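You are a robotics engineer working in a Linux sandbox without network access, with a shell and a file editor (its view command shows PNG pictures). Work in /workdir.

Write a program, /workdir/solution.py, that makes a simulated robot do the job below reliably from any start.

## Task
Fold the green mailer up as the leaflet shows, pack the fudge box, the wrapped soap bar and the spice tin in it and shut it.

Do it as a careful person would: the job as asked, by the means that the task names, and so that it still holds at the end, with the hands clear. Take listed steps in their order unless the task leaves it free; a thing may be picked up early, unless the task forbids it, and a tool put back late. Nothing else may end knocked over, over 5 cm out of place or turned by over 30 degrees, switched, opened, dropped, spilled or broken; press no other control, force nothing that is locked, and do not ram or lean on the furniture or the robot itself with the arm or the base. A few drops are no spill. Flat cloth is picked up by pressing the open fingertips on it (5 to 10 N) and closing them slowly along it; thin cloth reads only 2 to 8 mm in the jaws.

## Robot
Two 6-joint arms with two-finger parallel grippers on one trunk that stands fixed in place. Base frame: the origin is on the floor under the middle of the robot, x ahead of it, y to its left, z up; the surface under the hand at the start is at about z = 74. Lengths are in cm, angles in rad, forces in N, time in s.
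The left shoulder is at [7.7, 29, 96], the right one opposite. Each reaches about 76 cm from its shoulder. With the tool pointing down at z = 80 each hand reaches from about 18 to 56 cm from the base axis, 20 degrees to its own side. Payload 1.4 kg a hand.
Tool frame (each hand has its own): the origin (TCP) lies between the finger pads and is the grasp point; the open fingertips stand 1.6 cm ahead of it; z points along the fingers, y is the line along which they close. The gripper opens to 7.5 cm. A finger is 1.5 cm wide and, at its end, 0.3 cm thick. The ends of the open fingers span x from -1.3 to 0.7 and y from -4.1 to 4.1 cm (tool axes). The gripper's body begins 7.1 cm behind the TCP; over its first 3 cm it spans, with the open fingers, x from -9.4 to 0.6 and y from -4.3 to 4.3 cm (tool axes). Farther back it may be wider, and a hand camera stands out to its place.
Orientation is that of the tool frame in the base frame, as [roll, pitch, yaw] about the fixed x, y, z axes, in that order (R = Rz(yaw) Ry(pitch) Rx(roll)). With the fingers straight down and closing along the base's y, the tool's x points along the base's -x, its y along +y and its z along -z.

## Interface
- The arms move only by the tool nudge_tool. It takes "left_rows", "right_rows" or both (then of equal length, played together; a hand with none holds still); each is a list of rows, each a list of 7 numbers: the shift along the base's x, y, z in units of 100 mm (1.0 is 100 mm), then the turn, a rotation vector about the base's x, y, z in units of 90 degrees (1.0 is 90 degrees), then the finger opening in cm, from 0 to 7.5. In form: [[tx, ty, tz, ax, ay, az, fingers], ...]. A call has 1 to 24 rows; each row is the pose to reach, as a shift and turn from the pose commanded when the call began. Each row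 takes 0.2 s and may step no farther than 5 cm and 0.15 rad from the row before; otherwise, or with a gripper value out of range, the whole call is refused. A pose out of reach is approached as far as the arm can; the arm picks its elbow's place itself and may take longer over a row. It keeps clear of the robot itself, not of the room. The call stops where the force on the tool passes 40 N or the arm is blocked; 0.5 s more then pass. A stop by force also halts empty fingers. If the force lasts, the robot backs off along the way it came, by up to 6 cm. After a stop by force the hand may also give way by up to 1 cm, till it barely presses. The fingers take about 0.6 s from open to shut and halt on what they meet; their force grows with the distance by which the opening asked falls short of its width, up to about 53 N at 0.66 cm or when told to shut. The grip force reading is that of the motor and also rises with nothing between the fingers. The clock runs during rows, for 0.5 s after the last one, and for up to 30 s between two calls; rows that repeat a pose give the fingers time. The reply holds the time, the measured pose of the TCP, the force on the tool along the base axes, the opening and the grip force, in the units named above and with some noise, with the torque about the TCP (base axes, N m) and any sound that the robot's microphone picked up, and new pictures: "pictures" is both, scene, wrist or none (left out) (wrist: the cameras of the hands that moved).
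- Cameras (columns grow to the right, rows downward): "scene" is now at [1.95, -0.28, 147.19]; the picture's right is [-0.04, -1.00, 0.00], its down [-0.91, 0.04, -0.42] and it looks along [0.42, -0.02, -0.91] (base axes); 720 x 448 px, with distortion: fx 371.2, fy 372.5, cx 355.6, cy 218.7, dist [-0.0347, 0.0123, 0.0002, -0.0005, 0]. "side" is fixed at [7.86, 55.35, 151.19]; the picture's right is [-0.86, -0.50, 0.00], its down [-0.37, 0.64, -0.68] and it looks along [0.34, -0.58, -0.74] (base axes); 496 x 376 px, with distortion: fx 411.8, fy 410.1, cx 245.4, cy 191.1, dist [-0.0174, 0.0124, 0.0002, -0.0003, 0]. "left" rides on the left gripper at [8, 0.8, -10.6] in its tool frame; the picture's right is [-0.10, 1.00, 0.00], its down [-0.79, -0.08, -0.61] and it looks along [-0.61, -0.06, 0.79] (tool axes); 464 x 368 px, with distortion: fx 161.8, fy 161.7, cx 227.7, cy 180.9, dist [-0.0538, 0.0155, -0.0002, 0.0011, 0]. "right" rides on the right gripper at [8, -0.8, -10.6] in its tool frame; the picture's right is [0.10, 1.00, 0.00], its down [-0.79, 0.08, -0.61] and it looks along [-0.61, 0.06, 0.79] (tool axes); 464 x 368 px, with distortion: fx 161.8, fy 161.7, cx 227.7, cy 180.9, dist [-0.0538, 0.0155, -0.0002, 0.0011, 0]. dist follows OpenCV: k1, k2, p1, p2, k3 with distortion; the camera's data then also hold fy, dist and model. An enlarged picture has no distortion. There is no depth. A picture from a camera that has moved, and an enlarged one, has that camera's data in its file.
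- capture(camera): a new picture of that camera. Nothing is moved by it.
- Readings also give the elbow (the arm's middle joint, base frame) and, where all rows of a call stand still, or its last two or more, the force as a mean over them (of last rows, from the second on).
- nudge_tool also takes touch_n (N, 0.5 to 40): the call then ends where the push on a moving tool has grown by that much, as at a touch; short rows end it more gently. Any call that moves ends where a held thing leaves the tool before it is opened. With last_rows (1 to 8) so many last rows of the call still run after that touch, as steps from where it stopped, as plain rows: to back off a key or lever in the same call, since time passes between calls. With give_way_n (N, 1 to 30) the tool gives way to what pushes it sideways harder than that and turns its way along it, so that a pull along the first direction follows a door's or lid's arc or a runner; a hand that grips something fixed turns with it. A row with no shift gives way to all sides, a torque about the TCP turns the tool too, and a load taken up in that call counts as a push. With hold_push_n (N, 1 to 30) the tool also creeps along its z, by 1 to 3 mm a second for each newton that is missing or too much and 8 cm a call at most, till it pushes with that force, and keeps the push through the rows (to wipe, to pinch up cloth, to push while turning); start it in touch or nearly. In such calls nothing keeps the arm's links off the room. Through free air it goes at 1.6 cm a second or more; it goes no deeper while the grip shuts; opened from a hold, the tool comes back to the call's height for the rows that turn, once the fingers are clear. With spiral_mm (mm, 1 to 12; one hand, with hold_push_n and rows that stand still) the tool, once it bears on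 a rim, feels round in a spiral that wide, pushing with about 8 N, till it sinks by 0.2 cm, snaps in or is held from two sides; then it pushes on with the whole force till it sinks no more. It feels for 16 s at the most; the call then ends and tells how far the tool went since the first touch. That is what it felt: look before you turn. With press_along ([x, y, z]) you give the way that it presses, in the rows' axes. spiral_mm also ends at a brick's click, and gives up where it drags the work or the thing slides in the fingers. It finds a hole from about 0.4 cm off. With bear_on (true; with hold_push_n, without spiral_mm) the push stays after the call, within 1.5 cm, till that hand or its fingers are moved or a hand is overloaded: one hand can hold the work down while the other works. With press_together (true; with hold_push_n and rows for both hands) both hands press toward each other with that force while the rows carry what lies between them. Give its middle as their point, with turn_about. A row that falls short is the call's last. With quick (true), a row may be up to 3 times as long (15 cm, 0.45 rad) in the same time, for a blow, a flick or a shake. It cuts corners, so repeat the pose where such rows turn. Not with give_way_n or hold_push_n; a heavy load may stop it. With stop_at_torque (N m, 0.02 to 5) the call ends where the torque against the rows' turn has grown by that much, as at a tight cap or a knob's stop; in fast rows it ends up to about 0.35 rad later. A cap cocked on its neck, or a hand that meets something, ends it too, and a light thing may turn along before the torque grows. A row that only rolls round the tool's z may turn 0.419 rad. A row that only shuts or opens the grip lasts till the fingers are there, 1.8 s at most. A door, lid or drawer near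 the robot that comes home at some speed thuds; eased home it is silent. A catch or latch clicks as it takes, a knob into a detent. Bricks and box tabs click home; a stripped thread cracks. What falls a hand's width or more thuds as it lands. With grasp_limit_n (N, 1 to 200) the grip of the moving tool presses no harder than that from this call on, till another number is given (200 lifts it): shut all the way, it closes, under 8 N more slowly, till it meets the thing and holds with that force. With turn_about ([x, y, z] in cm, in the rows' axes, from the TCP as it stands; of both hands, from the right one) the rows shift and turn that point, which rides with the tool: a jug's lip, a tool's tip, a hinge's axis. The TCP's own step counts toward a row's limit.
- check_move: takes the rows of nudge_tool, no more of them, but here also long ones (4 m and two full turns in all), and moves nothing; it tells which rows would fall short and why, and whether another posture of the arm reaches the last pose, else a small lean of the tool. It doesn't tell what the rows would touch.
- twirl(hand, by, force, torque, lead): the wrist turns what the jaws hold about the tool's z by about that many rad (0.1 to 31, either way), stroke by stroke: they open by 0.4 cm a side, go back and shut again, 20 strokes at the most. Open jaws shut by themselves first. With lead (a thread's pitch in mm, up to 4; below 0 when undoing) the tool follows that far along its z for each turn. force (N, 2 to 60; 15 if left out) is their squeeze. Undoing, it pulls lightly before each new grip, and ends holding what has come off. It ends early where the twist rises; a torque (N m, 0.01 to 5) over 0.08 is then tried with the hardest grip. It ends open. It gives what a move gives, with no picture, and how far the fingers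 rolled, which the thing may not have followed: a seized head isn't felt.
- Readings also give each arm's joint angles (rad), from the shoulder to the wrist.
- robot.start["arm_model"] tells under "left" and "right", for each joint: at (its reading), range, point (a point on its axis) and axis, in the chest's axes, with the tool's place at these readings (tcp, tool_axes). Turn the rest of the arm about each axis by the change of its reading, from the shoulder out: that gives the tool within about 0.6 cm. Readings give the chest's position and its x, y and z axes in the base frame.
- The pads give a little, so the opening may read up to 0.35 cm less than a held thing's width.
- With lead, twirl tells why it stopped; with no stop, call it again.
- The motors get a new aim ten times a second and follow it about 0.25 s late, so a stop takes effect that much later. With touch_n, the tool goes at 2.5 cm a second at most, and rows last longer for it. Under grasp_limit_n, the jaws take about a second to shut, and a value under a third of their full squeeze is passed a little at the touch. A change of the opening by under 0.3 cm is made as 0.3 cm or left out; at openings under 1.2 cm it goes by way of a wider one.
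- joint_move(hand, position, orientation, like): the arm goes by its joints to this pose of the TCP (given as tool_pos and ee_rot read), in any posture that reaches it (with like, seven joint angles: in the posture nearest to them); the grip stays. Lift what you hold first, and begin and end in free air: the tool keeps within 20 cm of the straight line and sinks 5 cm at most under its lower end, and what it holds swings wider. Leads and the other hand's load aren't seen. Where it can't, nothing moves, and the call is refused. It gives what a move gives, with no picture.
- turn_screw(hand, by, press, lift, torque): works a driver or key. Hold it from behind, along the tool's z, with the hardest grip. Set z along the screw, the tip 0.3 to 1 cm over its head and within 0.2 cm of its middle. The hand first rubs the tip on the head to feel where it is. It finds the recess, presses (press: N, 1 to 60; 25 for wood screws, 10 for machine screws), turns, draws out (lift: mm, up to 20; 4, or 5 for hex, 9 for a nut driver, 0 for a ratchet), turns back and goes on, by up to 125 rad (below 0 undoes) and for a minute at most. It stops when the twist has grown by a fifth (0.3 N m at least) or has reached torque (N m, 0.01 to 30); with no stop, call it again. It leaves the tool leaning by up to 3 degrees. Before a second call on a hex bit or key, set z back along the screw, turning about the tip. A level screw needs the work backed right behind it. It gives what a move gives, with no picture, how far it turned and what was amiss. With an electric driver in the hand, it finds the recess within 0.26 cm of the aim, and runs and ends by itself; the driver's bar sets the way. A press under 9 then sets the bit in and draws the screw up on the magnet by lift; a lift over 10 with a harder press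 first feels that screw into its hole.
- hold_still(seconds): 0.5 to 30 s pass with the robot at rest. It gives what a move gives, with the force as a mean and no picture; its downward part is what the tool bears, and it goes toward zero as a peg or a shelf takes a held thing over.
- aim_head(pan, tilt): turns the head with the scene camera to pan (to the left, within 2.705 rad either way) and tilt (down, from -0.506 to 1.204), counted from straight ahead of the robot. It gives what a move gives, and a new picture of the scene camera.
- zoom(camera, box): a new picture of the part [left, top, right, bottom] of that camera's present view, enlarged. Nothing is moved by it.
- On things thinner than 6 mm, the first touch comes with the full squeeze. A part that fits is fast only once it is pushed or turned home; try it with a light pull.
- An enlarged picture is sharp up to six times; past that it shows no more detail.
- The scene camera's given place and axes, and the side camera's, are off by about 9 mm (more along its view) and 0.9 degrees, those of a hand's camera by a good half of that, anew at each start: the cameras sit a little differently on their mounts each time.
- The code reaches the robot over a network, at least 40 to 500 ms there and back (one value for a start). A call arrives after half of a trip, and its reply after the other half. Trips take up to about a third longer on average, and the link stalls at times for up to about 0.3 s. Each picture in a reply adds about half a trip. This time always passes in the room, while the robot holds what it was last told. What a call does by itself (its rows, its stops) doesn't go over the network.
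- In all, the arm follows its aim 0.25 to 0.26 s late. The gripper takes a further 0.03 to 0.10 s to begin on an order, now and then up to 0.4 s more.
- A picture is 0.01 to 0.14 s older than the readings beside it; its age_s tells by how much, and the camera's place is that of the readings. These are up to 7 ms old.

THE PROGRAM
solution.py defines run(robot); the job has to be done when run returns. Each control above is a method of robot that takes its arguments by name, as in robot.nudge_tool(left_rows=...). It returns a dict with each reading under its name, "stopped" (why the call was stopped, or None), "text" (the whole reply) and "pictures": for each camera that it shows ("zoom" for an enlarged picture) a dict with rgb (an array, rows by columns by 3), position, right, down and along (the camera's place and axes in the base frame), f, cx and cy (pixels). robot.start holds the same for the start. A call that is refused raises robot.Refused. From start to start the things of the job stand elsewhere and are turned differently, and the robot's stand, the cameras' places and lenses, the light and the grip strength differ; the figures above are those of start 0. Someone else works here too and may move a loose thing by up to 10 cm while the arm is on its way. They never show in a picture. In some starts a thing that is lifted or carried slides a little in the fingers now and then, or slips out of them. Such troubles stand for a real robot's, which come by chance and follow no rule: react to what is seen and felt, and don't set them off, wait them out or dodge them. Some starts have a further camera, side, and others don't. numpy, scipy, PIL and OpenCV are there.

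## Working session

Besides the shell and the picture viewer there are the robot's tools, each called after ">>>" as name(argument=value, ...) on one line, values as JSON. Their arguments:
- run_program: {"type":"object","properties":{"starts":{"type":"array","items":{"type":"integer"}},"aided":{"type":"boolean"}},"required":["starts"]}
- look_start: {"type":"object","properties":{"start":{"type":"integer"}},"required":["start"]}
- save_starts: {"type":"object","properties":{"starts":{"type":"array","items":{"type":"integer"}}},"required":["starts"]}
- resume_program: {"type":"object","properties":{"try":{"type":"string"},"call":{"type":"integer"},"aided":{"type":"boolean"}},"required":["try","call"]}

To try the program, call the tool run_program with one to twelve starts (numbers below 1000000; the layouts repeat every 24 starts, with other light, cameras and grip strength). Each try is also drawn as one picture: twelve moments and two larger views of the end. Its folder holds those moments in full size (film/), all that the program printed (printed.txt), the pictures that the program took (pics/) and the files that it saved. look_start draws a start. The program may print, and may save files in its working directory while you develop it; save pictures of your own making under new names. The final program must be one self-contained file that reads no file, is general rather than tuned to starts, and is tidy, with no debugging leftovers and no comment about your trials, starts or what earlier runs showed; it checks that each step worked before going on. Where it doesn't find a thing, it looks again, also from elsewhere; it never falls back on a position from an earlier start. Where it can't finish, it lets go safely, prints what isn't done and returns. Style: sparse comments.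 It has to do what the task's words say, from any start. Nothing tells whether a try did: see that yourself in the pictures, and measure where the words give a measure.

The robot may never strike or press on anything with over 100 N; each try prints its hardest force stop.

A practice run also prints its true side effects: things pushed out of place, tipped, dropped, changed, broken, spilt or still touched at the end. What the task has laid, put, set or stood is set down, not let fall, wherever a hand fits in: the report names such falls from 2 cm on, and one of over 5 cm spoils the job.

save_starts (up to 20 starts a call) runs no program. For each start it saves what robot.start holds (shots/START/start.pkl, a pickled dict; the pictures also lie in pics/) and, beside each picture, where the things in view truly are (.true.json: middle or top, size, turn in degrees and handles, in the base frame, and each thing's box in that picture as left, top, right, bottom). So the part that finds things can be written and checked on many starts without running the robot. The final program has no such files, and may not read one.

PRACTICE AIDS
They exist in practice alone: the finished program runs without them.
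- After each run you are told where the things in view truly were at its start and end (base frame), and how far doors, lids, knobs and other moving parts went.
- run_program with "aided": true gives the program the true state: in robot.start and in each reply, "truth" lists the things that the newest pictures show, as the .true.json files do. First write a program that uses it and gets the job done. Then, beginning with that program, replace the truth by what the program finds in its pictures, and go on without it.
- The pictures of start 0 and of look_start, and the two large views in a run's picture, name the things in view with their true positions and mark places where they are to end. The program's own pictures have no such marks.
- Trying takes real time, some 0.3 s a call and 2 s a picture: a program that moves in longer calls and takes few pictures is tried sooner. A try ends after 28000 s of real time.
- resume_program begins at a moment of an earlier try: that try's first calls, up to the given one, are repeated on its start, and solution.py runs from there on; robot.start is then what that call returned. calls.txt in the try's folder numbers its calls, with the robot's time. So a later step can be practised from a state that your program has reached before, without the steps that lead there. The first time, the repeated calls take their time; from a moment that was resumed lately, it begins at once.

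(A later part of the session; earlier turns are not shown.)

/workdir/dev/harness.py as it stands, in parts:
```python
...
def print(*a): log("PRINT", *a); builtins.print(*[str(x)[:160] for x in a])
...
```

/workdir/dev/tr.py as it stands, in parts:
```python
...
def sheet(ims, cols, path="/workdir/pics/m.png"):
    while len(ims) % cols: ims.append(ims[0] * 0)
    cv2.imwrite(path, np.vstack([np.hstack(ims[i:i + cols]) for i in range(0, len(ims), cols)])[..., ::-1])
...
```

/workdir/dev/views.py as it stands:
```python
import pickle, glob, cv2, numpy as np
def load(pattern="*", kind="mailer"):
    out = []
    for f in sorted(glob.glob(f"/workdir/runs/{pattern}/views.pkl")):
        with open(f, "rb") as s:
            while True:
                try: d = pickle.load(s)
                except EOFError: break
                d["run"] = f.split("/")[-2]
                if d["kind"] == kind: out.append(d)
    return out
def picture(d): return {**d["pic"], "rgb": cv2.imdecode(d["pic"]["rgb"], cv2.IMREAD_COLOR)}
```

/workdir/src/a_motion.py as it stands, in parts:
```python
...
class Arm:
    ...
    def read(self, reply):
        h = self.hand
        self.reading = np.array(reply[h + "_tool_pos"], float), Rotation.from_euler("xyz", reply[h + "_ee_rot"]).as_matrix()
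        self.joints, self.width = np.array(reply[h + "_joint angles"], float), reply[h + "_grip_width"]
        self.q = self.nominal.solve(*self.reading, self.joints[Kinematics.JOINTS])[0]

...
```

>>> run_program(starts=[204,205,210,221,230,236,216,225], aided=true)

```text
start 204: the program ran to its end; ended at 140 s after 94 calls; force stops 0; side effects: none; picture: runs/098_start204/film.png
truly, at the start (base frame, cm): green mailer middle [45.7, 5.0, 74.1], turned -121.0 degrees; fudge box middle [42.2, -35.3, 75.0], turned -61.0 degrees; green mailer inside top [46.1, 4.8, 74.3], turned -121.0 degrees; wrapped soap bar middle [52.0, -30.9, 75.0], turned -90.0 degrees; spice tin middle [47.5, 29.2, 75.0], turned -87.0 degrees; green mailer front wall middle [38.3, 9.5, 74.1], turned to 0.0 degrees (shut 90.0, open 0.0); green mailer right front ear middle [32.2, -0.9, 74.1], turned to -0.0 degrees (shut 90.0, open 0.0); green mailer right inner wall middle [35.7, -11.8, 74.1], turned to 0.0 degrees (shut 90.0, open 0.0); green mailer left front ear middle [44.6, 19.7, 74.1], turned to -0.0 degrees (shut 90.0, open 0.0); green mailer right wall top middle [37.4, -9.0, 74.1], turned to 0.0 degrees (shut 90.0, open 0.0); green mailer right outer wall middle [39.1, -6.0, 74.1], turned to -0.0 degrees (shut 90.0, open 0.0); green mailer left outer wall middle [52.4, 16.1, 74.1], turned to -0.0 degrees (shut 90.0, open 0.0); green mailer right back ear middle [46.9, -9.7, 74.1], turned to 0.0 degrees (shut 90.0, open 0.0); green mailer left wall top middle [54.1, 19.0, 74.1], turned to 0.0 degrees (shut 90.0, open 0.0); green mailer back wall middle [53.2, 0.5, 74.1], turned to -0.0 degrees (shut 90.0, open 0.0); green mailer left inner wall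 middle [55.8, 21.8, 74.1], turned to 0.0 degrees (shut 90.0, open 0.0)
truly, at the end (base frame, cm): green mailer middle [45.7, 5.0, 74.1], turned -121.0 degrees; fudge box middle [41.7, -27.6, 75.0], turned -88.0 degrees; green mailer inside top [46.1, 4.8, 74.3], turned -121.0 degrees; wrapped soap bar middle [51.8, -30.9, 75.0], turned -89.0 degrees; spice tin middle [47.6, 29.2, 75.0], turned -87.0 degrees; green mailer left front ear middle [44.6, 19.7, 74.1], turned to -0.0 degrees (shut 90.0, open 0.0); green mailer left inner wall middle [55.8, 21.8, 74.1], turned to 0.0 degrees (shut 90.0, open 0.0); green mailer left wall top middle [54.1, 19.0, 74.1], turned to 0.0 degrees (shut 90.0, open 0.0); green mailer left outer wall middle [52.4, 16.1, 74.1], turned to -0.0 degrees (shut 90.0, open 0.0); green mailer right lid wing middle [55.0, -13.3, 74.1], turned to 0.0 degrees (shut 90.0, open 0.0); green mailer right back ear middle [46.9, -9.7, 74.1], turned to 0.0 degrees (shut 90.0, open 0.0); green mailer front wall middle [38.3, 9.5, 74.1], turned to 0.0 degrees (shut 90.0, open 0.0); green mailer left back ear middle [59.3, 10.9, 74.1], turned to 0.0 degrees (shut 90.0, open 0.0); green mailer right inner wall middle [35.7, -11.8, 74.1], turned to 0.0 degrees (shut 90.0, open 0.0); green mailer right wall top middle [37.4, -9.0, 74.1], turned to 0.0 degrees (shut 90.0, open 0.0); green mailer tuck flap middle [67.5, -8.1, 74.1], turned to -0.0 degrees (shut 90.0, open 0.0)
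truly, parts that move: green mailer front wall turns from 90 (shut) to 0 (open) degrees: 0 at the start, 0 to 0 on the way, 0 at the end; green mailer right front ear turns from 90 (shut) to 0 (open) degrees: -0 at the start, -0 to -0 on the way, -0 at the end; green mailer right inner wall turns from 90 (shut) to 0 (open) degrees: 0 at the start, 0 to 0 on the way, 0 at the end; green mailer left front ear turns from 90 (shut) to 0 (open) degrees: -0 at the start, -0 to -0 on the way, -0 at the end; green mailer right wall top turns from 90 (shut) to 0 (open) degrees: 0 at the start, 0 to 0 on the way, 0 at the end; green mailer right outer wall turns from 90 (shut) to 0 (open) degrees: -0 at the start, -0 to -0 on the way, -0 at the end; green mailer left outer wall turns from 90 (shut) to 0 (open) degrees: -0 at the start, -0 to -0 on the way, -0 at the end; green mailer right back ear turns from 90 (shut) to 0 (open) degrees: 0 at the start, 0 to 0 on the way, 0 at the end
FINISHED
steps  t 140

start 205: the program ran to its end; ended at 127 s after 96 calls; force stops 0; side effects: none; picture: runs/098_start205/film.png
truly, at the start (base frame, cm): green mailer middle [32.8, -8.1, 74.1], turned -122.0 degrees; fudge box middle [32.2, -38.2, 75.0], turned -89.0 degrees; green mailer inside top [33.2, -8.3, 74.3], turned -122.0 degrees; wrapped soap bar middle [42.1, -38.5, 75.0], turned -102.0 degrees; spice tin middle [40.3, 24.0, 75.0], turned -83.0 degrees; green mailer right back ear middle [33.7, -22.8, 74.1], turned to 0.0 degrees (shut 90.0, open 0.0); green mailer front wall middle [25.5, -3.5, 74.1], turned to 0.0 degrees (shut 90.0, open 0.0); green mailer right wall top middle [24.1, -21.9, 74.1], turned to 0.0 degrees (shut 90.0, open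 0.0); green mailer left front ear middle [32.0, 6.6, 74.1], turned to -0.0 degrees (shut 90.0, open 0.0); green mailer right inner wall middle [22.3, -24.7, 74.1], turned to 0.0 degrees (shut 90.0, open 0.0); green mailer right outer wall middle [25.9, -19.0, 74.1], turned to -0.0 degrees (shut 90.0, open 0.0); green mailer right lid wing middle [41.6, -26.6, 74.1], turned to 0.0 degrees (shut 90.0, open 0.0); green mailer left outer wall middle [39.7, 2.8, 74.1], turned to -0.0 degrees (shut 90.0, open 0.0); green mailer left wall top middle [41.5, 5.7, 74.1], turned to 0.0 degrees (shut 90.0, open 0.0); green mailer right front ear middle [19.2, -13.7, 74.1], turned to -0.0 degrees (shut 90.0, open 0.0); green mailer back wall middle [40.2, -12.8, 74.1], turned to -0.0 degrees (shut 90.0, open 0.0)
truly, at the end (base frame, cm): green mailer middle [32.8, -8.1, 74.1], turned -122.0 degrees; fudge box middle [31.1, -38.1, 75.0], turned -89.0 degrees; green mailer inside top [33.2, -8.3, 74.3], turned -122.0 degrees; wrapped soap bar middle [41.6, -38.3, 75.0], turned -102.0 degrees; spice tin middle [40.0, 24.1, 75.0], turned -83.0 degrees; green mailer right lid wing middle [41.6, -26.6, 74.1], turned to 0.0 degrees (shut 90.0, open 0.0); green mailer left inner wall middle [43.3, 8.5, 74.1], turned to 0.0 degrees (shut 90.0, open 0.0); green mailer left wall top middle [41.5, 5.7, 74.1], turned to 0.0 degrees (shut 90.0, open 0.0); green mailer right back ear middle [33.7, -22.8, 74.1], turned to 0.0 degrees (shut 90.0, open 0.0); green mailer left front ear middle [32.0, 6.6, 74.1], turned to -0.0 degrees (shut 90.0, open 0.0); green mailer left outer wall middle [39.7, 2.8, 74.1], turned to -0.0 degrees (shut 90.0, open 0.0); green mailer tuck flap middle [54.3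, -21.7, 74.1], turned to -0.0 degrees (shut 90.0, open 0.0); green mailer lid middle [47.4, -17.3, 74.1], turned to -0.0 degrees (shut 90.0, open 0.0); green mailer right inner wall middle [22.3, -24.7, 74.1], turned to 0.0 degrees (shut 90.0, open 0.0); green mailer right wall top middle [24.1, -21.9, 74.1], turned to 0.0 degrees (shut 90.0, open 0.0); green mailer right outer wall middle [25.9, -19.0, 74.1], turned to -0.0 degrees (shut 90.0, open 0.0)
truly, parts that move: green mailer right back ear turns from 90 (shut) to 0 (open) degrees: 0 at the start, 0 to 0 on the way, 0 at the end; green mailer front wall turns from 90 (shut) to 0 (open) degrees: 0 at the start, 0 to 0 on the way, 0 at the end; green mailer right wall top turns from 90 (shut) to 0 (open) degrees: 0 at the start, 0 to 0 on the way, 0 at the end; green mailer left front ear turns from 90 (shut) to 0 (open) degrees: -0 at the start, -0 to -0 on the way, -0 at the end; green mailer right inner wall turns from 90 (shut) to 0 (open) degrees: 0 at the start, 0 to 0 on the way, 0 at the end; green mailer right outer wall turns from 90 (shut) to 0 (open) degrees: -0 at the start, -0 to -0 on the way, -0 at the end; green mailer right lid wing turns from 90 (shut) to 0 (open) degrees: 0 at the start, 0 to 0 on the way, 0 at the end; green mailer left outer wall turns from 90 (shut) to 0 (open) degrees: -0 at the start, -0 to -0 on the way, -0 at the end
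FINISHED
steps  t 127

start 210: the program ran to its end; ended at 173 s after 95 calls; force stops 0; side effects: none; picture: runs/098_start210/film.png
truly, at the start (base frame, cm): green mailer middle [39.8, -7.0, 74.1], turned -65.0 degrees; fudge box middle [34.7, -40.3, 75.0], turned -102.0 degrees; green mailer inside top [40.2, -6.8, 74.3], turned -65.0 degrees; wrapped soap bar middle [46.1, -44.0, 75.0], turned -94.0 degrees; spice tin middle [44.9, 22.7, 75.0], turned -115.0 degrees; green mailer right front ear middle [37.2, -21.5, 74.1], turned to -0.0 degrees (shut 90.0, open 0.0); green mailer front wall middle [32.0, -10.7, 74.1], turned to 0.0 degrees (shut 90.0, open 0.0); green mailer right outer wall middle [45.4, -18.6, 74.1], turned to -0.0 degrees (shut 90.0, open 0.0); green mailer right wall top middle [46.8, -21.7, 74.1], turned to 0.0 degrees (shut 90.0, open 0.0); green mailer right inner wall middle [48.2, -24.7, 74.1], turned to 0.0 degrees (shut 90.0, open 0.0); green mailer right back ear middle [52.7, -14.1, 74.1], turned to 0.0 degrees (shut 90.0, open 0.0); green mailer left front ear middle [27.0, 0.2, 74.1], turned to -0.0 degrees (shut 90.0, open 0.0); green mailer left inner wall middle [31.4, 10.8, 74.1], turned to 0.0 degrees (shut 90.0, open 0.0); green mailer back wall middle [47.7, -3.2, 74.1], turned to -0.0 degrees (shut 90.0, open 0.0); green mailer left wall top middle [32.9, 7.7, 74.1], turned to 0.0 degrees (shut 90.0, open 0.0); green mailer left outer wall middle [34.3, 4.7, 74.1], turned to -0.0 degrees (shut 90.0, open 0.0)
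truly, at the end (base frame, cm): green mailer middle [39.8, -7.0, 74.1], turned -65.0 degrees; fudge box middle [29.3, -46.8, 75.0], turned -100.0 degrees; green mailer inside top [40.2, -6.8, 74.3], turned -65.0 degrees; wrapped soap bar middle [46.2, -44.1, 75.0], turned -93.0 degrees; spice tin middle [44.7, 22.9, 75.0], turned -115.0 degrees; green mailer left lid wing middle [50.8, 10.3, 74.1], turned to 0.0 degrees (shut 90.0, open 0.0); green mailer left back ear middle [42.4, 7.5, 74.1], turned to 0.0 degrees (shut 90.0, open 0.0); green mailer left inner wall middle [31.4, 10.8, 74.1], turned to 0.0 degrees (shut 90.0, open 0.0); green mailer right inner wall middle [48.2, -24.7, 74.1], turned to 0.0 degrees (shut 90.0, open 0.0); green mailer left wall top middle [32.9, 7.7, 74.1], turned to 0.0 degrees (shut 90.0, open 0.0); green mailer left outer wall middle [34.3, 4.7, 74.1], turned to -0.0 degrees (shut 90.0, open 0.0); green mailer right wall top middle [46.8, -21.7, 74.1], turned to 0.0 degrees (shut 90.0, open 0.0); green mailer right front ear middle [37.2, -21.5, 74.1], turned to -0.0 degrees (shut 90.0, open 0.0); green mailer right outer wall middle [45.4, -18.6, 74.1], turned to -0.0 degrees (shut 90.0, open 0.0); green mailer lid middle [55.4, 0.4, 74.1], turned to -0.0 degrees (shut 90.0, open 0.0); green mailer back wall middle [47.7, -3.2, 74.1], turned to -0.0 degrees (shut 90.0, open 0.0)
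truly, parts that move: green mailer right front ear turns from 90 (shut) to 0 (open) degrees: -0 at the start, -0 to -0 on the way, -0 at the end; green mailer front wall turns from 90 (shut) to 0 (open) degrees: 0 at the start, 0 to 0 on the way, 0 at the end; green mailer right outer wall turns from 90 (shut) to 0 (open) degrees: -0 at the start, -0 to -0 on the way, -0 at the end; green mailer right wall top turns from 90 (shut) to 0 (open) degrees: 0 at the start, 0 to 0 on the way, 0 at the end; green mailer right inner wall turns from 90 (shut) to 0 (open) degrees: 0 at the start, 0 to 0 on the way, 0 at the end; green mailer right back ear turns from 90 (shut) to 0 (open) degrees: 0 at the start, 0 to 0 on the way, 0 at the end; green mailer left front ear turns from 90 (shut) to 0 (open) degrees: -0 at the start, -0 to -0 on the way, -0 at the end; green mailer left inner wall turns from 90 (shut) to 0 (open) degrees: 0 at the start, 0 to 0 on the way, 0 at the end
FINISHED
steps  t 173

start 221: the program ran to its end; ended at 109 s after 93 calls; force stops 0; side effects: none; picture: runs/098_start221/film.png
truly, at the start (base frame, cm): green mailer middle [46.4, -3.9, 74.1], turned -71.0 degrees; fudge box middle [41.4, -41.9, 75.0], turned -70.0 degrees; green mailer inside top [46.7, -3.7, 74.3], turned -71.0 degrees; wrapped soap bar middle [53.1, -41.6, 75.0], turned -89.0 degrees; spice tin middle [50.2, 20.1, 75.0], turned -77.0 degrees; green mailer left front ear middle [34.4, 4.7, 74.1], turned to -0.0 degrees (shut 90.0, open 0.0); green mailer left wall top middle [41.1, 11.5, 74.1], turned to 0.0 degrees (shut 90.0, open 0.0); green mailer left outer wall middle [42.2, 8.3, 74.1], turned to -0.0 degrees (shut 90.0, open 0.0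); green mailer left inner wall middle [40.0, 14.7, 74.1], turned to 0.0 degrees (shut 90.0, open 0.0); green mailer front wall middle [38.2, -6.7, 74.1], turned to 0.0 degrees (shut 90.0, open 0.0); green mailer left back ear middle [50.6, 10.3, 74.1], turned to 0.0 degrees (shut 90.0, open 0.0); green mailer right front ear middle [42.2, -18.0, 74.1], turned to -0.0 degrees (shut 90.0, open 0.0); green mailer back wall middle [54.6, -1.0, 74.1], turned to -0.0 degrees (shut 90.0, open 0.0); green mailer right outer wall middle [50.6, -16.1, 74.1], turned to -0.0 degrees (shut 90.0, open 0.0); green mailer left lid wing middle [59.2, 12.1, 74.1], turned to 0.0 degrees (shut 90.0, open 0.0); green mailer right wall top middle [51.7, -19.3, 74.1], turned to 0.0 degrees (shut 90.0, open 0.0)
truly, at the end (base frame, cm): green mailer middle [46.4, -3.9, 74.1], turned -71.0 degrees; fudge box middle [41.2, -41.8, 75.0], turned -69.0 degrees; green mailer inside top [46.7, -3.7, 74.3], turned -71.0 degrees; wrapped soap bar middle [52.9, -41.6, 75.0], turned -89.0 degrees; spice tin middle [50.0, 19.8, 75.0], turned -76.0 degrees; green mailer left back ear middle [50.6, 10.3, 74.1], turned to 0.0 degrees (shut 90.0, open 0.0); green mailer left inner wall middle [40.0, 14.7, 74.1], turned to 0.0 degrees (shut 90.0, open 0.0); green mailer left wall top middle [41.1, 11.5, 74.1], turned to 0.0 degrees (shut 90.0, open 0.0); green mailer left lid wing middle [59.2, 12.1, 74.1], turned to 0.0 degrees (shut 90.0, open 0.0); green mailer left outer wall middle [42.2, 8.3, 74.1], turned to -0.0 degrees (shut 90.0, open 0.0); green mailer right inner wall middle [52.8, -22.4, 74.1], turned to 0.0 degrees (shut 90.0, open 0.0); green mailer right wall top middle [51.7, -19.3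, 74.1], turned to 0.0 degrees (shut 90.0, open 0.0); green mailer left front ear middle [34.4, 4.7, 74.1], turned to -0.0 degrees (shut 90.0, open 0.0); green mailer back wall middle [54.6, -1.0, 74.1], turned to -0.0 degrees (shut 90.0, open 0.0); green mailer lid middle [62.7, 1.8, 74.1], turned to -0.0 degrees (shut 90.0, open 0.0); green mailer right outer wall middle [50.6, -16.1, 74.1], turned to -0.0 degrees (shut 90.0, open 0.0)
truly, parts that move: green mailer left front ear turns from 90 (shut) to 0 (open) degrees: -0 at the start, -0 to -0 on the way, -0 at the end; green mailer left wall top turns from 90 (shut) to 0 (open) degrees: 0 at the start, 0 to 0 on the way, 0 at the end; green mailer left outer wall turns from 90 (shut) to 0 (open) degrees: -0 at the start, -0 to -0 on the way, -0 at the end; green mailer left inner wall turns from 90 (shut) to 0 (open) degrees: 0 at the start, 0 to 0 on the way, 0 at the end; green mailer front wall turns from 90 (shut) to 0 (open) degrees: 0 at the start, 0 to 0 on the way, 0 at the end; green mailer left back ear turns from 90 (shut) to 0 (open) degrees: 0 at the start, 0 to 0 on the way, 0 at the end; green mailer right front ear turns from 90 (shut) to 0 (open) degrees: -0 at the start, -0 to -0 on the way, -0 at the end; green mailer back wall turns from 90 (shut) to 0 (open) degrees: -0 at the start, -0 to -0 on the way, -0 at the end
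FINISHED
steps  t 109

start 230: the program ran to its end; ended at 129 s after 95 calls; force stops 0; side effects: none; picture: runs/098_start230/film.png
truly, at the start (base frame, cm): green mailer middle [30.2, -6.8, 74.1], turned -120.0 degrees; fudge box middle [23.5, -33.7, 75.0], turned -92.0 degrees; green mailer inside top [30.5, -7.0, 74.3], turned -120.0 degrees; wrapped soap bar middle [36.7, -33.8, 75.0], turned -62.0 degrees; spice tin middle [33.6, 32.4, 75.0], turned -53.0 degrees; green mailer right back ear middle [31.6, -21.4, 74.1], turned to 0.0 degrees (shut 90.0, open 0.0); green mailer front wall middle [22.6, -2.5, 74.1], turned to 0.0 degrees (shut 90.0, open 0.0); green mailer right lid wing middle [39.8, -24.9, 74.1], turned to 0.0 degrees (shut 90.0, open 0.0); green mailer left front ear middle [28.7, 7.9, 74.1], turned to -0.0 degrees (shut 90.0, open 0.0); green mailer left outer wall middle [36.6, 4.4, 74.1], turned to -0.0 degrees (shut 90.0, open 0.0); green mailer right outer wall middle [23.8, -18.0, 74.1], turned to -0.0 degrees (shut 90.0, open 0.0); green mailer right wall top middle [22.1, -20.9, 74.1], turned to 0.0 degrees (shut 90.0, open 0.0); green mailer right inner wall middle [20.4, -23.8, 74.1], turned to 0.0 degrees (shut 90.0, open 0.0); green mailer left wall top middle [38.2, 7.4, 74.1], turned to 0.0 degrees (shut 90.0, open 0.0); green mailer back wall middle [37.7, -11.1, 74.1], turned to -0.0 degrees (shut 90.0, open 0.0); green mailer lid middle [45.1, -15.3, 74.1], turned to -0.0 degrees (shut 90.0, open 0.0)
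truly, at the end (base frame, cm): green mailer middle [30.2, -6.8, 74.1], turned -120.0 degrees; fudge box middle [23.3, -33.7, 75.0], turned -92.0 degrees; green mailer inside top [30.5, -7.0, 74.3], turned -120.0 degrees; wrapped soap bar middle [36.5, -33.8, 75.0], turned -62.0 degrees; spice tin middle [33.6, 32.3, 75.0], turned -54.0 degrees; green mailer right lid wing middle [39.8, -24.9, 74.1], turned to 0.0 degrees (shut 90.0, open 0.0); green mailer right back ear middle [31.6, -21.4, 74.1], turned to 0.0 degrees (shut 90.0, open 0.0); green mailer right inner wall middle [20.4, -23.8, 74.1], turned to 0.0 degrees (shut 90.0, open 0.0); green mailer right wall top middle [22.1, -20.9, 74.1], turned to 0.0 degrees (shut 90.0, open 0.0); green mailer right outer wall middle [23.8, -18.0, 74.1], turned to -0.0 degrees (shut 90.0, open 0.0); green mailer lid middle [45.1, -15.3, 74.1], turned to -0.0 degrees (shut 90.0, open 0.0); green mailer tuck flap middle [52.2, -19.4, 74.1], turned to -0.0 degrees (shut 90.0, open 0.0); green mailer back wall middle [37.7, -11.1, 74.1], turned to -0.0 degrees (shut 90.0, open 0.0); green mailer left inner wall middle [39.9, 10.3, 74.1], turned to 0.0 degrees (shut 90.0, open 0.0); green mailer left front ear middle [28.7, 7.9, 74.1], turned to -0.0 degrees (shut 90.0, open 0.0); green mailer left wall top middle [38.2, 7.4, 74.1], turned to 0.0 degrees (shut 90.0, open 0.0)
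truly, parts that move: green mailer right back ear turns from 90 (shut) to 0 (open) degrees: 0 at the start, 0 to 0 on the way, 0 at the end; green mailer front wall turns from 90 (shut) to 0 (open) degrees: 0 at the start, 0 to 0 on the way, 0 at the end; green mailer right lid wing turns from 90 (shut) to 0 (open) degrees: 0 at the start, 0 to 0 on the way, 0 at the end; green mailer left front ear turns from 90 (shut) to 0 (open) degrees: -0 at the start, -0 to -0 on the way, -0 at the end; green mailer left outer wall turns from 90 (shut) to 0 (open) degrees: -0 at the start, -0 to -0 on the way, -0 at the end; green mailer right outer wall turns from 90 (shut) to 0 (open) degrees: -0 at the start, -0 to -0 on the way, -0 at the end; green mailer right wall top turns from 90 (shut) to 0 (open) degrees: 0 at the start, 0 to 0 on the way, 0 at the end; green mailer right inner wall turns from 90 (shut) to 0 (open) degrees: 0 at the start, 0 to 0 on the way, 0 at the end
FINISHED
steps  t 129

start 236: the program ran to its end; ended at 115 s after 95 calls; force stops 0; side effects: none; picture: runs/098_start236/film.png
truly, at the start (base frame, cm): green mailer middle [41.6, -7.9, 74.1], turned -55.0 degrees; fudge box middle [37.5, -38.6, 75.0], turned -89.0 degrees; green mailer inside top [41.9, -7.7, 74.3], turned -55.0 degrees; wrapped soap bar middle [46.9, -34.8, 75.0], turned -103.0 degrees; spice tin middle [43.0, 24.4, 75.0], turned -99.0 degrees; green mailer left wall top middle [32.2, 5.4, 74.1], turned to 0.0 degrees (shut 90.0, open 0.0); green mailer left inner wall middle [30.3, 8.1, 74.1], turned to 0.0 degrees (shut 90.0, open 0.0); green mailer left outer wall middle [34.2, 2.6, 74.1], turned to -0.0 degrees (shut 90.0, open 0.0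); green mailer left back ear middle [41.7, 6.8, 74.1], turned to 0.0 degrees (shut 90.0, open 0.0); green mailer left front ear middle [27.7, -3.1, 74.1], turned to -0.0 degrees (shut 90.0, open 0.0); green mailer left lid wing middle [49.4, 11.0, 74.1], turned to 0.0 degrees (shut 90.0, open 0.0); green mailer back wall middle [48.7, -2.9, 74.1], turned to -0.0 degrees (shut 90.0, open 0.0); green mailer right front ear middle [41.5, -22.7, 74.1], turned to -0.0 degrees (shut 90.0, open 0.0); green mailer front wall middle [34.5, -12.9, 74.1], turned to 0.0 degrees (shut 90.0, open 0.0); green mailer lid middle [55.7, 2.0, 74.1], turned to -0.0 degrees (shut 90.0, open 0.0); green mailer right outer wall middle [49.0, -18.5, 74.1], turned to -0.0 degrees (shut 90.0, open 0.0)
truly, at the end (base frame, cm): green mailer middle [41.6, -7.9, 74.1], turned -55.0 degrees; fudge box middle [37.4, -38.6, 75.0], turned -89.0 degrees; green mailer inside top [41.9, -7.7, 74.3], turned -55.0 degrees; wrapped soap bar middle [47.0, -34.8, 75.0], turned -103.0 degrees; spice tin middle [42.7, 24.2, 75.0], turned -98.0 degrees; green mailer right inner wall middle [52.9, -24.0, 74.1], turned to 0.0 degrees (shut 90.0, open 0.0); green mailer right front ear middle [41.5, -22.7, 74.1], turned to -0.0 degrees (shut 90.0, open 0.0); green mailer right wall top middle [51.0, -21.3, 74.1], turned to 0.0 degrees (shut 90.0, open 0.0); green mailer left lid wing middle [49.4, 11.0, 74.1], turned to 0.0 degrees (shut 90.0, open 0.0); green mailer right outer wall middle [49.0, -18.5, 74.1], turned to -0.0 degrees (shut 90.0, open 0.0); green mailer left back ear middle [41.7, 6.8, 74.1], turned to 0.0 degrees (shut 90.0, open 0.0); green mailer left inner wall middle [30.3, 8.1, 74.1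], turned to 0.0 degrees (shut 90.0, open 0.0); green mailer left wall top middle [32.2, 5.4, 74.1], turned to 0.0 degrees (shut 90.0, open 0.0); green mailer right back ear middle [55.5, -12.8, 74.1], turned to 0.0 degrees (shut 90.0, open 0.0); green mailer left outer wall middle [34.2, 2.6, 74.1], turned to -0.0 degrees (shut 90.0, open 0.0); green mailer front wall middle [34.5, -12.9, 74.1], turned to 0.0 degrees (shut 90.0, open 0.0)
truly, parts that move: green mailer left wall top turns from 90 (shut) to 0 (open) degrees: 0 at the start, 0 to 0 on the way, 0 at the end; green mailer left inner wall turns from 90 (shut) to 0 (open) degrees: 0 at the start, 0 to 0 on the way, 0 at the end; green mailer left outer wall turns from 90 (shut) to 0 (open) degrees: -0 at the start, -0 to -0 on the way, -0 at the end; green mailer left back ear turns from 90 (shut) to 0 (open) degrees: 0 at the start, 0 to 0 on the way, 0 at the end; green mailer left front ear turns from 90 (shut) to 0 (open) degrees: -0 at the start, -0 to -0 on the way, -0 at the end; green mailer left lid wing turns from 90 (shut) to 0 (open) degrees: 0 at the start, 0 to 0 on the way, 0 at the end; green mailer back wall turns from 90 (shut) to 0 (open) degrees: -0 at the start, -0 to -0 on the way, -0 at the end; green mailer right front ear turns from 90 (shut) to 0 (open) degrees: -0 at the start, -0 to -0 on the way, -0 at the end
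FINISHED
steps  t 115

start 216: the program ran to its end; ended at 140 s after 95 calls; force stops 0; side effects: none; picture: runs/098_start216/film.png
truly, at the start (base frame, cm): green mailer middle [34.6, 8.0, 74.1], turned -55.0 degrees; fudge box middle [31.2, -31.0, 75.0], turned -99.0 degrees; green mailer inside top [34.9, 8.2, 74.3], turned -55.0 degrees; wrapped soap bar middle [42.9, -33.5, 75.0], turned -107.0 degrees; spice tin middle [35.7, 29.9, 75.0], turned -105.0 degrees; green mailer right front ear middle [34.5, -6.8, 74.1], turned to -0.0 degrees (shut 90.0, open 0.0); green mailer front wall middle [27.5, 3.0, 74.1], turned to 0.0 degrees (shut 90.0, open 0.0); green mailer back wall middle [41.7, 13.0, 74.1], turned to -0.0 degrees (shut 90.0, open 0.0); green mailer left outer wall middle [27.2, 18.5, 74.1], turned to -0.0 degrees (shut 90.0, open 0.0); green mailer left front ear middle [20.7, 12.8, 74.1], turned to -0.0 degrees (shut 90.0, open 0.0); green mailer left back ear middle [34.7, 22.7, 74.1], turned to 0.0 degrees (shut 90.0, open 0.0); green mailer left wall top middle [25.2, 21.3, 74.1], turned to 0.0 degrees (shut 90.0, open 0.0); green mailer right outer wall middle [42.1, -2.6, 74.1], turned to -0.0 degrees (shut 90.0, open 0.0); green mailer right wall top middle [44.0, -5.3, 74.1], turned to 0.0 degrees (shut 90.0, open 0.0); green mailer right inner wall middle [45.9, -8.1, 74.1], turned to 0.0 degrees (shut 90.0, open 0.0); green mailer left inner wall middle [23.3, 24.0, 74.1], turned to 0.0 degrees (shut 90.0, open 0.0)
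truly, at the end (base frame, cm): green mailer middle [34.6, 8.0, 74.1], turned -55.0 degrees; fudge box middle [31.1, -31.0, 75.0], turned -99.0 degrees; green mailer inside top [34.9, 8.2, 74.3], turned -55.0 degrees; wrapped soap bar middle [42.8, -33.4, 75.0], turned -108.0 degrees; spice tin middle [35.3, 28.3, 75.0], turned -96.0 degrees; green mailer left lid wing middle [42.4, 26.9, 74.1], turned to 0.0 degrees (shut 90.0, open 0.0); green mailer left back ear middle [34.7, 22.7, 74.1], turned to 0.0 degrees (shut 90.0, open 0.0); green mailer left wall top middle [25.2, 21.3, 74.1], turned to 0.0 degrees (shut 90.0, open 0.0); green mailer left inner wall middle [23.3, 24.0, 74.1], turned to 0.0 degrees (shut 90.0, open 0.0); green mailer left outer wall middle [27.2, 18.5, 74.1], turned to -0.0 degrees (shut 90.0, open 0.0); green mailer lid middle [48.7, 17.9, 74.1], turned to -0.0 degrees (shut 90.0, open 0.0); green mailer back wall middle [41.7, 13.0, 74.1], turned to -0.0 degrees (shut 90.0, open 0.0); green mailer tuck flap middle [55.4, 22.6, 74.1], turned to -0.0 degrees (shut 90.0, open 0.0); green mailer left front ear middle [20.7, 12.8, 74.1], turned to -0.0 degrees (shut 90.0, open 0.0); napkin middle [62.2, -53.3, 76.7], its own corners [[66.1, -53.1, 74.6], [70.0, -59.4, 76.5], [53.7, -66.2, 74.6], [54.4, -41.4, 78.4]], 36% lying open; green mailer right inner wall middle [45.9, -8.1, 74.1], turned to 0.0 degrees (shut 90.0, open 0.0)
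truly, parts that move: green mailer right front ear turns from 90 (shut) to 0 (open) degrees: -0 at the start, -0 to -0 on the way, -0 at the end; green mailer front wall turns from 90 (shut) to 0 (open) degrees: 0 at the start, 0 to 0 on the way, 0 at the end; green mailer back wall turns from 90 (shut) to 0 (open) degrees: -0 at the start, -0 to -0 on the way, -0 at the end; green mailer left outer wall turns from 90 (shut) to 0 (open) degrees: -0 at the start, -0 to -0 on the way, -0 at the end; green mailer left front ear turns from 90 (shut) to 0 (open) degrees: -0 at the start, -0 to -0 on the way, -0 at the end; green mailer left back ear turns from 90 (shut) to 0 (open) degrees: 0 at the start, 0 to 0 on the way, 0 at the end; green mailer left wall top turns from 90 (shut) to 0 (open) degrees: 0 at the start, 0 to 0 on the way, 0 at the end; green mailer right outer wall turns from 90 (shut) to 0 (open) degrees: -0 at the start, -0 to -0 on the way, -0 at the end
FINISHED
steps  t 140

start 225: the program ran to its end; ended at 123 s after 94 calls; force stops 0; side effects: none; picture: runs/098_start225/film.png
truly, at the start (base frame, cm): green mailer middle [45.4, 0.7, 74.1], turned -94.0 degrees; fudge box middle [42.2, -37.2, 75.0], turned -56.0 degrees; green mailer inside top [45.8, 0.7, 74.3], turned -94.0 degrees; wrapped soap bar middle [55.5, -39.1, 75.0], turned -107.0 degrees; spice tin middle [45.6, 28.2, 75.0], turned -89.0 degrees; green mailer right front ear middle [36.0, -10.6, 74.1], turned to -0.0 degrees (shut 90.0, open 0.0); green mailer right inner wall middle [43.9, -18.9, 74.1], turned to 0.0 degrees (shut 90.0, open 0.0); green mailer right wall top middle [44.2, -15.5, 74.1], turned to 0.0 degrees (shut 90.0, open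 0.0); green mailer right outer wall middle [44.4, -12.2, 74.1], turned to -0.0 degrees (shut 90.0, open 0.0); green mailer front wall middle [36.8, 1.4, 74.1], turned to 0.0 degrees (shut 90.0, open 0.0); green mailer left front ear middle [37.8, 13.3, 74.1], turned to -0.0 degrees (shut 90.0, open 0.0); green mailer right back ear middle [53.0, -11.9, 74.1], turned to 0.0 degrees (shut 90.0, open 0.0); green mailer left outer wall middle [46.4, 13.6, 74.1], turned to -0.0 degrees (shut 90.0, open 0.0); green mailer left wall top middle [46.7, 16.9, 74.1], turned to 0.0 degrees (shut 90.0, open 0.0); green mailer back wall middle [54.1, 0.0, 74.1], turned to -0.0 degrees (shut 90.0, open 0.0); green mailer left inner wall middle [47.0, 20.3, 74.1], turned to 0.0 degrees (shut 90.0, open 0.0)
truly, at the end (base frame, cm): green mailer middle [45.4, 0.7, 74.1], turned -94.0 degrees; fudge box middle [42.1, -37.1, 75.0], turned -56.0 degrees; green mailer inside top [45.8, 0.7, 74.3], turned -94.0 degrees; wrapped soap bar middle [55.4, -39.0, 75.0], turned -107.0 degrees; spice tin middle [45.7, 28.2, 75.0], turned -89.0 degrees; green mailer left inner wall middle [47.0, 20.3, 74.1], turned to 0.0 degrees (shut 90.0, open 0.0); green mailer left wall top middle [46.7, 16.9, 74.1], turned to 0.0 degrees (shut 90.0, open 0.0); green mailer left outer wall middle [46.4, 13.6, 74.1], turned to -0.0 degrees (shut 90.0, open 0.0); green mailer left front ear middle [37.8, 13.3, 74.1], turned to -0.0 degrees (shut 90.0, open 0.0); green mailer left back ear middle [54.9, 12.0, 74.1], turned to 0.0 degrees (shut 90.0, open 0.0); green mailer right inner wall middle [43.9, -18.9, 74.1], turned to 0.0 degrees (shut 90.0, open 0.0); napkin middle [72.2, -58.3, 76.7], its own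 corners [[76.1, -58.1, 74.6], [80.0, -64.4, 76.5], [63.7, -71.2, 74.6], [64.4, -46.4, 78.4]], 36% lying open; green mailer left lid wing middle [63.5, 10.3, 74.1], turned to 0.0 degrees (shut 90.0, open 0.0); linen basket middle [72.0, -60.5, 77.2], turned -90.0 degrees; green mailer right wall top middle [44.2, -15.5, 74.1], turned to 0.0 degrees (shut 90.0, open 0.0); green mailer front wall middle [36.8, 1.4, 74.1], turned to 0.0 degrees (shut 90.0, open 0.0)
truly, parts that move: green mailer right front ear turns from 90 (shut) to 0 (open) degrees: -0 at the start, -0 to -0 on the way, -0 at the end; green mailer right inner wall turns from 90 (shut) to 0 (open) degrees: 0 at the start, 0 to 0 on the way, 0 at the end; green mailer right wall top turns from 90 (shut) to 0 (open) degrees: 0 at the start, 0 to 0 on the way, 0 at the end; green mailer right outer wall turns from 90 (shut) to 0 (open) degrees: -0 at the start, -0 to -0 on the way, -0 at the end; green mailer front wall turns from 90 (shut) to 0 (open) degrees: 0 at the start, 0 to 0 on the way, 0 at the end; green mailer left front ear turns from 90 (shut) to 0 (open) degrees: -0 at the start, -0 to -0 on the way, -0 at the end; green mailer right back ear turns from 90 (shut) to 0 (open) degrees: 0 at the start, 0 to 0 on the way, 0 at the end; green mailer left outer wall turns from 90 (shut) to 0 (open) degrees: -0 at the start, -0 to -0 on the way, -0 at the end
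FINISHED
steps  t 123
```

```bash
cd /workdir; for r in runs/098*; do echo $r; grep -E "gauge|resid|block|tin |edge|LOOK|stopped" $r/log.txt | cut -c1-150 | grep -v "^ \[" ; done; python3 - <<'EOF'
exec(open('/workdir/dev/tr.py').read())
ims=[cv2.resize(picture(d)["rgb"],(480,299),interpolation=cv2.INTER_AREA) for d in load("098*","half")[::2]]
sheet(ims,3)
EOF
```

```text
runs/098_start204
gauge {'left': 12, 'right': 12} frame error [0.1 0.4 0.3] head [-1.2 -0.9 -0.3  0.6  0.5 -0.3]
   left residuals [0.4 1.  1.2 1.2 1.9 1.6 1.  1.3 0.8 1.4 0.8 0.8] mm; offsets [ 0.1 -0.1  0.7 -3.   1.   0.1]
   right residuals [0.8 0.8 0.7 1.3 2.9 2.1 1.2 0.8 0.5 0.5 0.4 1.5] mm; offsets [-0.2  0.4  0.6  2.5 -1.   4.8]
   block [ 43.9 -34.   75. ] turn 75 contrast 0.51 err [1.4 0.9 0. ] -44
   tin [47.4 29.6 75. ] turn 0 contrast 0.55 err [-0.1 -0.1  0. ] 0
LOOK[49] (45.8,5.5,-31) s0.97
edge 27.5 clutter 18463
runs/098_start205
gauge {'left': 12, 'right': 12} frame error [-0.  -0.2 -0.4] head [-1.  -0.4  1.2 -0.  -0.3  0.2]
   left residuals [0.4 0.4 0.9 2.3 1.5 1.8 1.2 0.6 0.8 0.6 1.  1.2] mm; offsets [ 0.6 -0.1  0.3  1.3  1.6  0.9]
   right residuals [0.4 0.9 1.1 0.6 1.1 1.2 1.7 0.9 2.8 0.9 0.6 0.5] mm; offsets [-0.7 -0.4  0.4 -2.8 -0.9 -2.2]
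   block [ 33.2 -36.6  75. ] turn 165 contrast 0.69 err [1.3 1.7 0. ] 74
   block [ 42.  -39.1  75. ] turn 78 contrast 0.73 err [ 0.1 -0.4  0. ] 0
   tin [40.2 23.7 75. ] turn 0 contrast 0.56 err [-0.3 -0.1  0. ] 0
LOOK[50] (32.8,-8.3,-33) s0.86
edge 19.77545672934641 clutter 18575
runs/098_start210
gauge {'left': 12, 'right': 12} frame error [0.2 0.1 0.1] head [ 0.5 -0.3 -1.5  0.6  0.2 -0.1]
   left residuals [0.9 1.7 1.4 0.6 1.2 2.2 1.1 0.6 0.4 0.9 1.1 1.2] mm; offsets [ 0.8 -0.4  0.4 -1.9  2.8  2.3]
   right residuals [0.2 0.6 0.8 1.  1.4 1.2 1.9 1.2 0.3 1.1 1.1 0.9] mm; offsets [ 0.4  0.1  0.3 -2.9  2.4 -2.4]
   block [ 25.6 -35.3  75. ] turn 121 contrast 0.46 err [-9.3  4.9  0. ] 43
   block [ 37.1 -39.6  75. ] turn 137 contrast 0.46 err [2.1 0.6 0. ] 59
   tin [45.1 22.8 75. ] turn 0 contrast 0.56 err [ 0.  -0.1  0. ] 0
LOOK[50] (40.0,-6.9,25) s0.98
edge 21.0 clutter 16943
runs/098_start216
gauge {'left': 12, 'right': 12} frame error [-0.4  0.1 -0.3] head [-0.7  0.2 -0.   0.3 -0.3  0.1]
   left residuals [0.3 1.2 0.6 0.8 1.1 1.2 0.7 2.4 1.  0.9 0.9 1.1] mm; offsets [-0.3 -0.7  1.1  5.3 -0.9 -5. ]
   right residuals [1.  0.5 1.1 1.8 2.7 1.6 0.3 0.6 0.6 0.3 0.7 1. ] mm; offsets [-1.   0.3 -0.   4.2 -1.9 -0.5]
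   block [ 42.  -33.3  75. ] turn 72 contrast 0.93 err [-0.3  0.2  0. ] -0
   block [ 30.5 -30.8  75. ] turn 80 contrast 0.61 err [-0.1  0.   0. ] -1
   tin [35.3 30.  75. ] turn 0 contrast 0.57 err [-0.1 -0.   0. ] 0
LOOK[50] (34.2,8.1,35) s0.97
edge 20.5 clutter 24490
runs/098_start221
gauge {'left': 12, 'right': 12} frame error [ 0.   0.  -0.3] head [-0.  -0.4 -1.1  0.8 -0.8  0.4]
   left residuals [1.6 0.5 0.6 1.8 1.2 2.8 1.2 1.  1.3 0.4 0.7 1.7] mm; offsets [ 0.4 -0.   0.2  0.1  0.1 -5.9]
   right residuals [0.8 0.8 0.7 0.6 1.8 1.4 1.3 0.9 0.5 1.5 0.9 1.3] mm; offsets [-0.3  0.3  0.2 -1.4 -0.   1.3]
   block [ 53.1 -41.8  75. ] turn 92 contrast 0.66 err [ 0.1 -0.2  0. ] 1
   block [ 41.4 -41.8  75. ] turn 114 contrast 0.43 err [0.1 0.1 0. ] 4
   tin [50.3 20.1 75. ] turn 0 contrast 0.55 err [-0. -0.  0.] 0
LOOK[50] (46.4,-3.9,19) s0.98
edge 27.5 clutter 13492
runs/098_start225
gauge {'left': 12, 'right': 12} frame error [0.1 0.1 0.2] head [ 0.2  0.7 -0.1  0.8 -0.3  0.1]
   left residuals [0.7 0.9 1.4 1.  2.1 2.7 2.  1.5 1.4 2.1 1.2 1.6] mm; offsets [-0.3  0.5  0.4 -1.4  0.7  1. ]
   right residuals [1.4 0.6 0.8 1.8 2.3 2.1 0.5 0.9 0.6 0.7 0.7 1.4] mm; offsets [ 0.3  0.1 -0.1  1.6 -0.3  1. ]
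   block [ 24.5 -35.4  75. ] turn 92 contrast 0.73 err [-17.9   1.7   0. ] -33
   block [ 55.9 -38.5  75. ] turn 74 contrast 0.60 err [0.1 0.4 0. ] 0
   tin [45.3 28.2 75. ] turn 0 contrast 0.57 err [-0.3 -0.1  0. ] 0
LOOK[50] (45.5,0.8,-4) s0.98
edge 20.75 clutter 14576
runs/098_start230
gauge {'left': 12, 'right': 12} frame error [ 0.1  0.2 -0.6] head [-0.4 -0.  -0.9 -0.1 -0.2  0.1]
   left residuals [0.6 1.1 0.7 1.3 1.5 0.9 1.  1.  0.8 0.4 0.9 1.2] mm; offsets [ 0.4  0.5 -0.1 -3.4 -0.4 -2.1]
   right residuals [0.6 1.  1.  0.9 1.1 1.5 1.5 1.3 1.5 0.8 1.3 0.8] mm; offsets [-0.7 -0.   0.7 -1.4  0.  -0.3]
   block [ 36.7 -33.9  75. ] turn 117 contrast 0.88 err [ 0.1 -0.2  0. ] -1
   block [ 38.1 -36.6  75. ] turn 118 contrast 0.54 err [ 1.5 -2.9  0. ] 0
   tin [34.1 32.4 75. ] turn 0 contrast 0.53 err [-0.  -0.2  0. ] 0
LOOK[50] (30.3,-6.6,-30) s0.97
edge 17.327681825002436 clutter 29816
runs/098_start236
gauge {'left': 12, 'right': 12} frame error [ 0.1 -0.1  0.4] head [ 0.7 -0.6  1.1 -0.2 -0.5  0.2]
   left residuals [0.3 0.4 1.6 0.6 0.8 1.8 0.8 0.4 0.6 0.6 0.7 1.2] mm; offsets [-0.5 -0.1  0.3  0.3  0.2 -2.8]
   right residuals [1.1 1.1 1.2 1.3 1.8 0.9 1.3 1.5 0.4 0.9 0.7 0.9] mm; offsets [ 1.  -0.1  1.  -2.6  2.3  2.4]
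   block [ 39.3 -37.   75. ] turn 58 contrast 0.55 err [1.5 1.7 0. ] -34
   block [ 47.3 -35.   75. ] turn 78 contrast 0.59 err [ 0.1 -0.1  0. ] 0
   tin [42.9 24.4 75. ] turn 0 contrast 0.56 err [-0.   0.1  0. ] 0
LOOK[50] (41.7,-8.0,35) s0.96
edge 23.0 clutter 20730
```

View /workdir/pics/m.png

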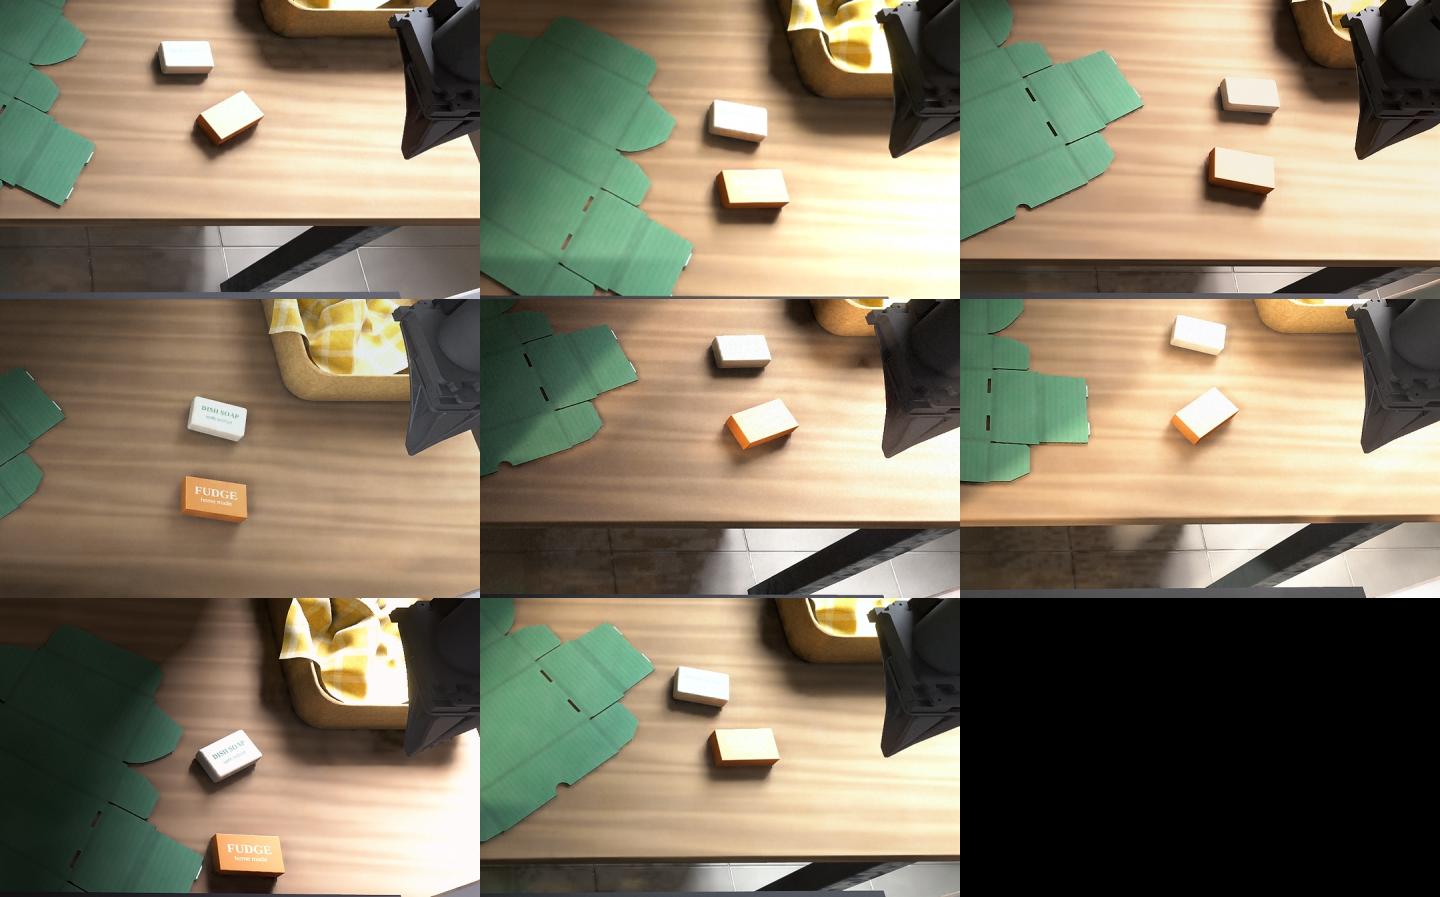

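```bash
cd /workdir && python3 - <<'EOF'
exec(open('/workdir/dev/tr.py').read())
W=load("098*","wrist")
print(len(W),[ (d["step"]) for d in W[:12]])
ims=[]
for d in [d for d in W if d["run"][-3:] in ("205","216")]:
    im=picture(d)["rgb"][60:330,70:400].copy(); cv2.putText(im,d["run"][-3:]+d["step"],(2,12),0,0.5,(255,255,0),1); ims.append(im)
sheet(ims,4)
EOF
```

```text
96 ['over', 'open', 'shut', 'lifted', 'over', 'open', 'shut', 'lifted', 'over', 'open', 'shut', 'lifted']
```

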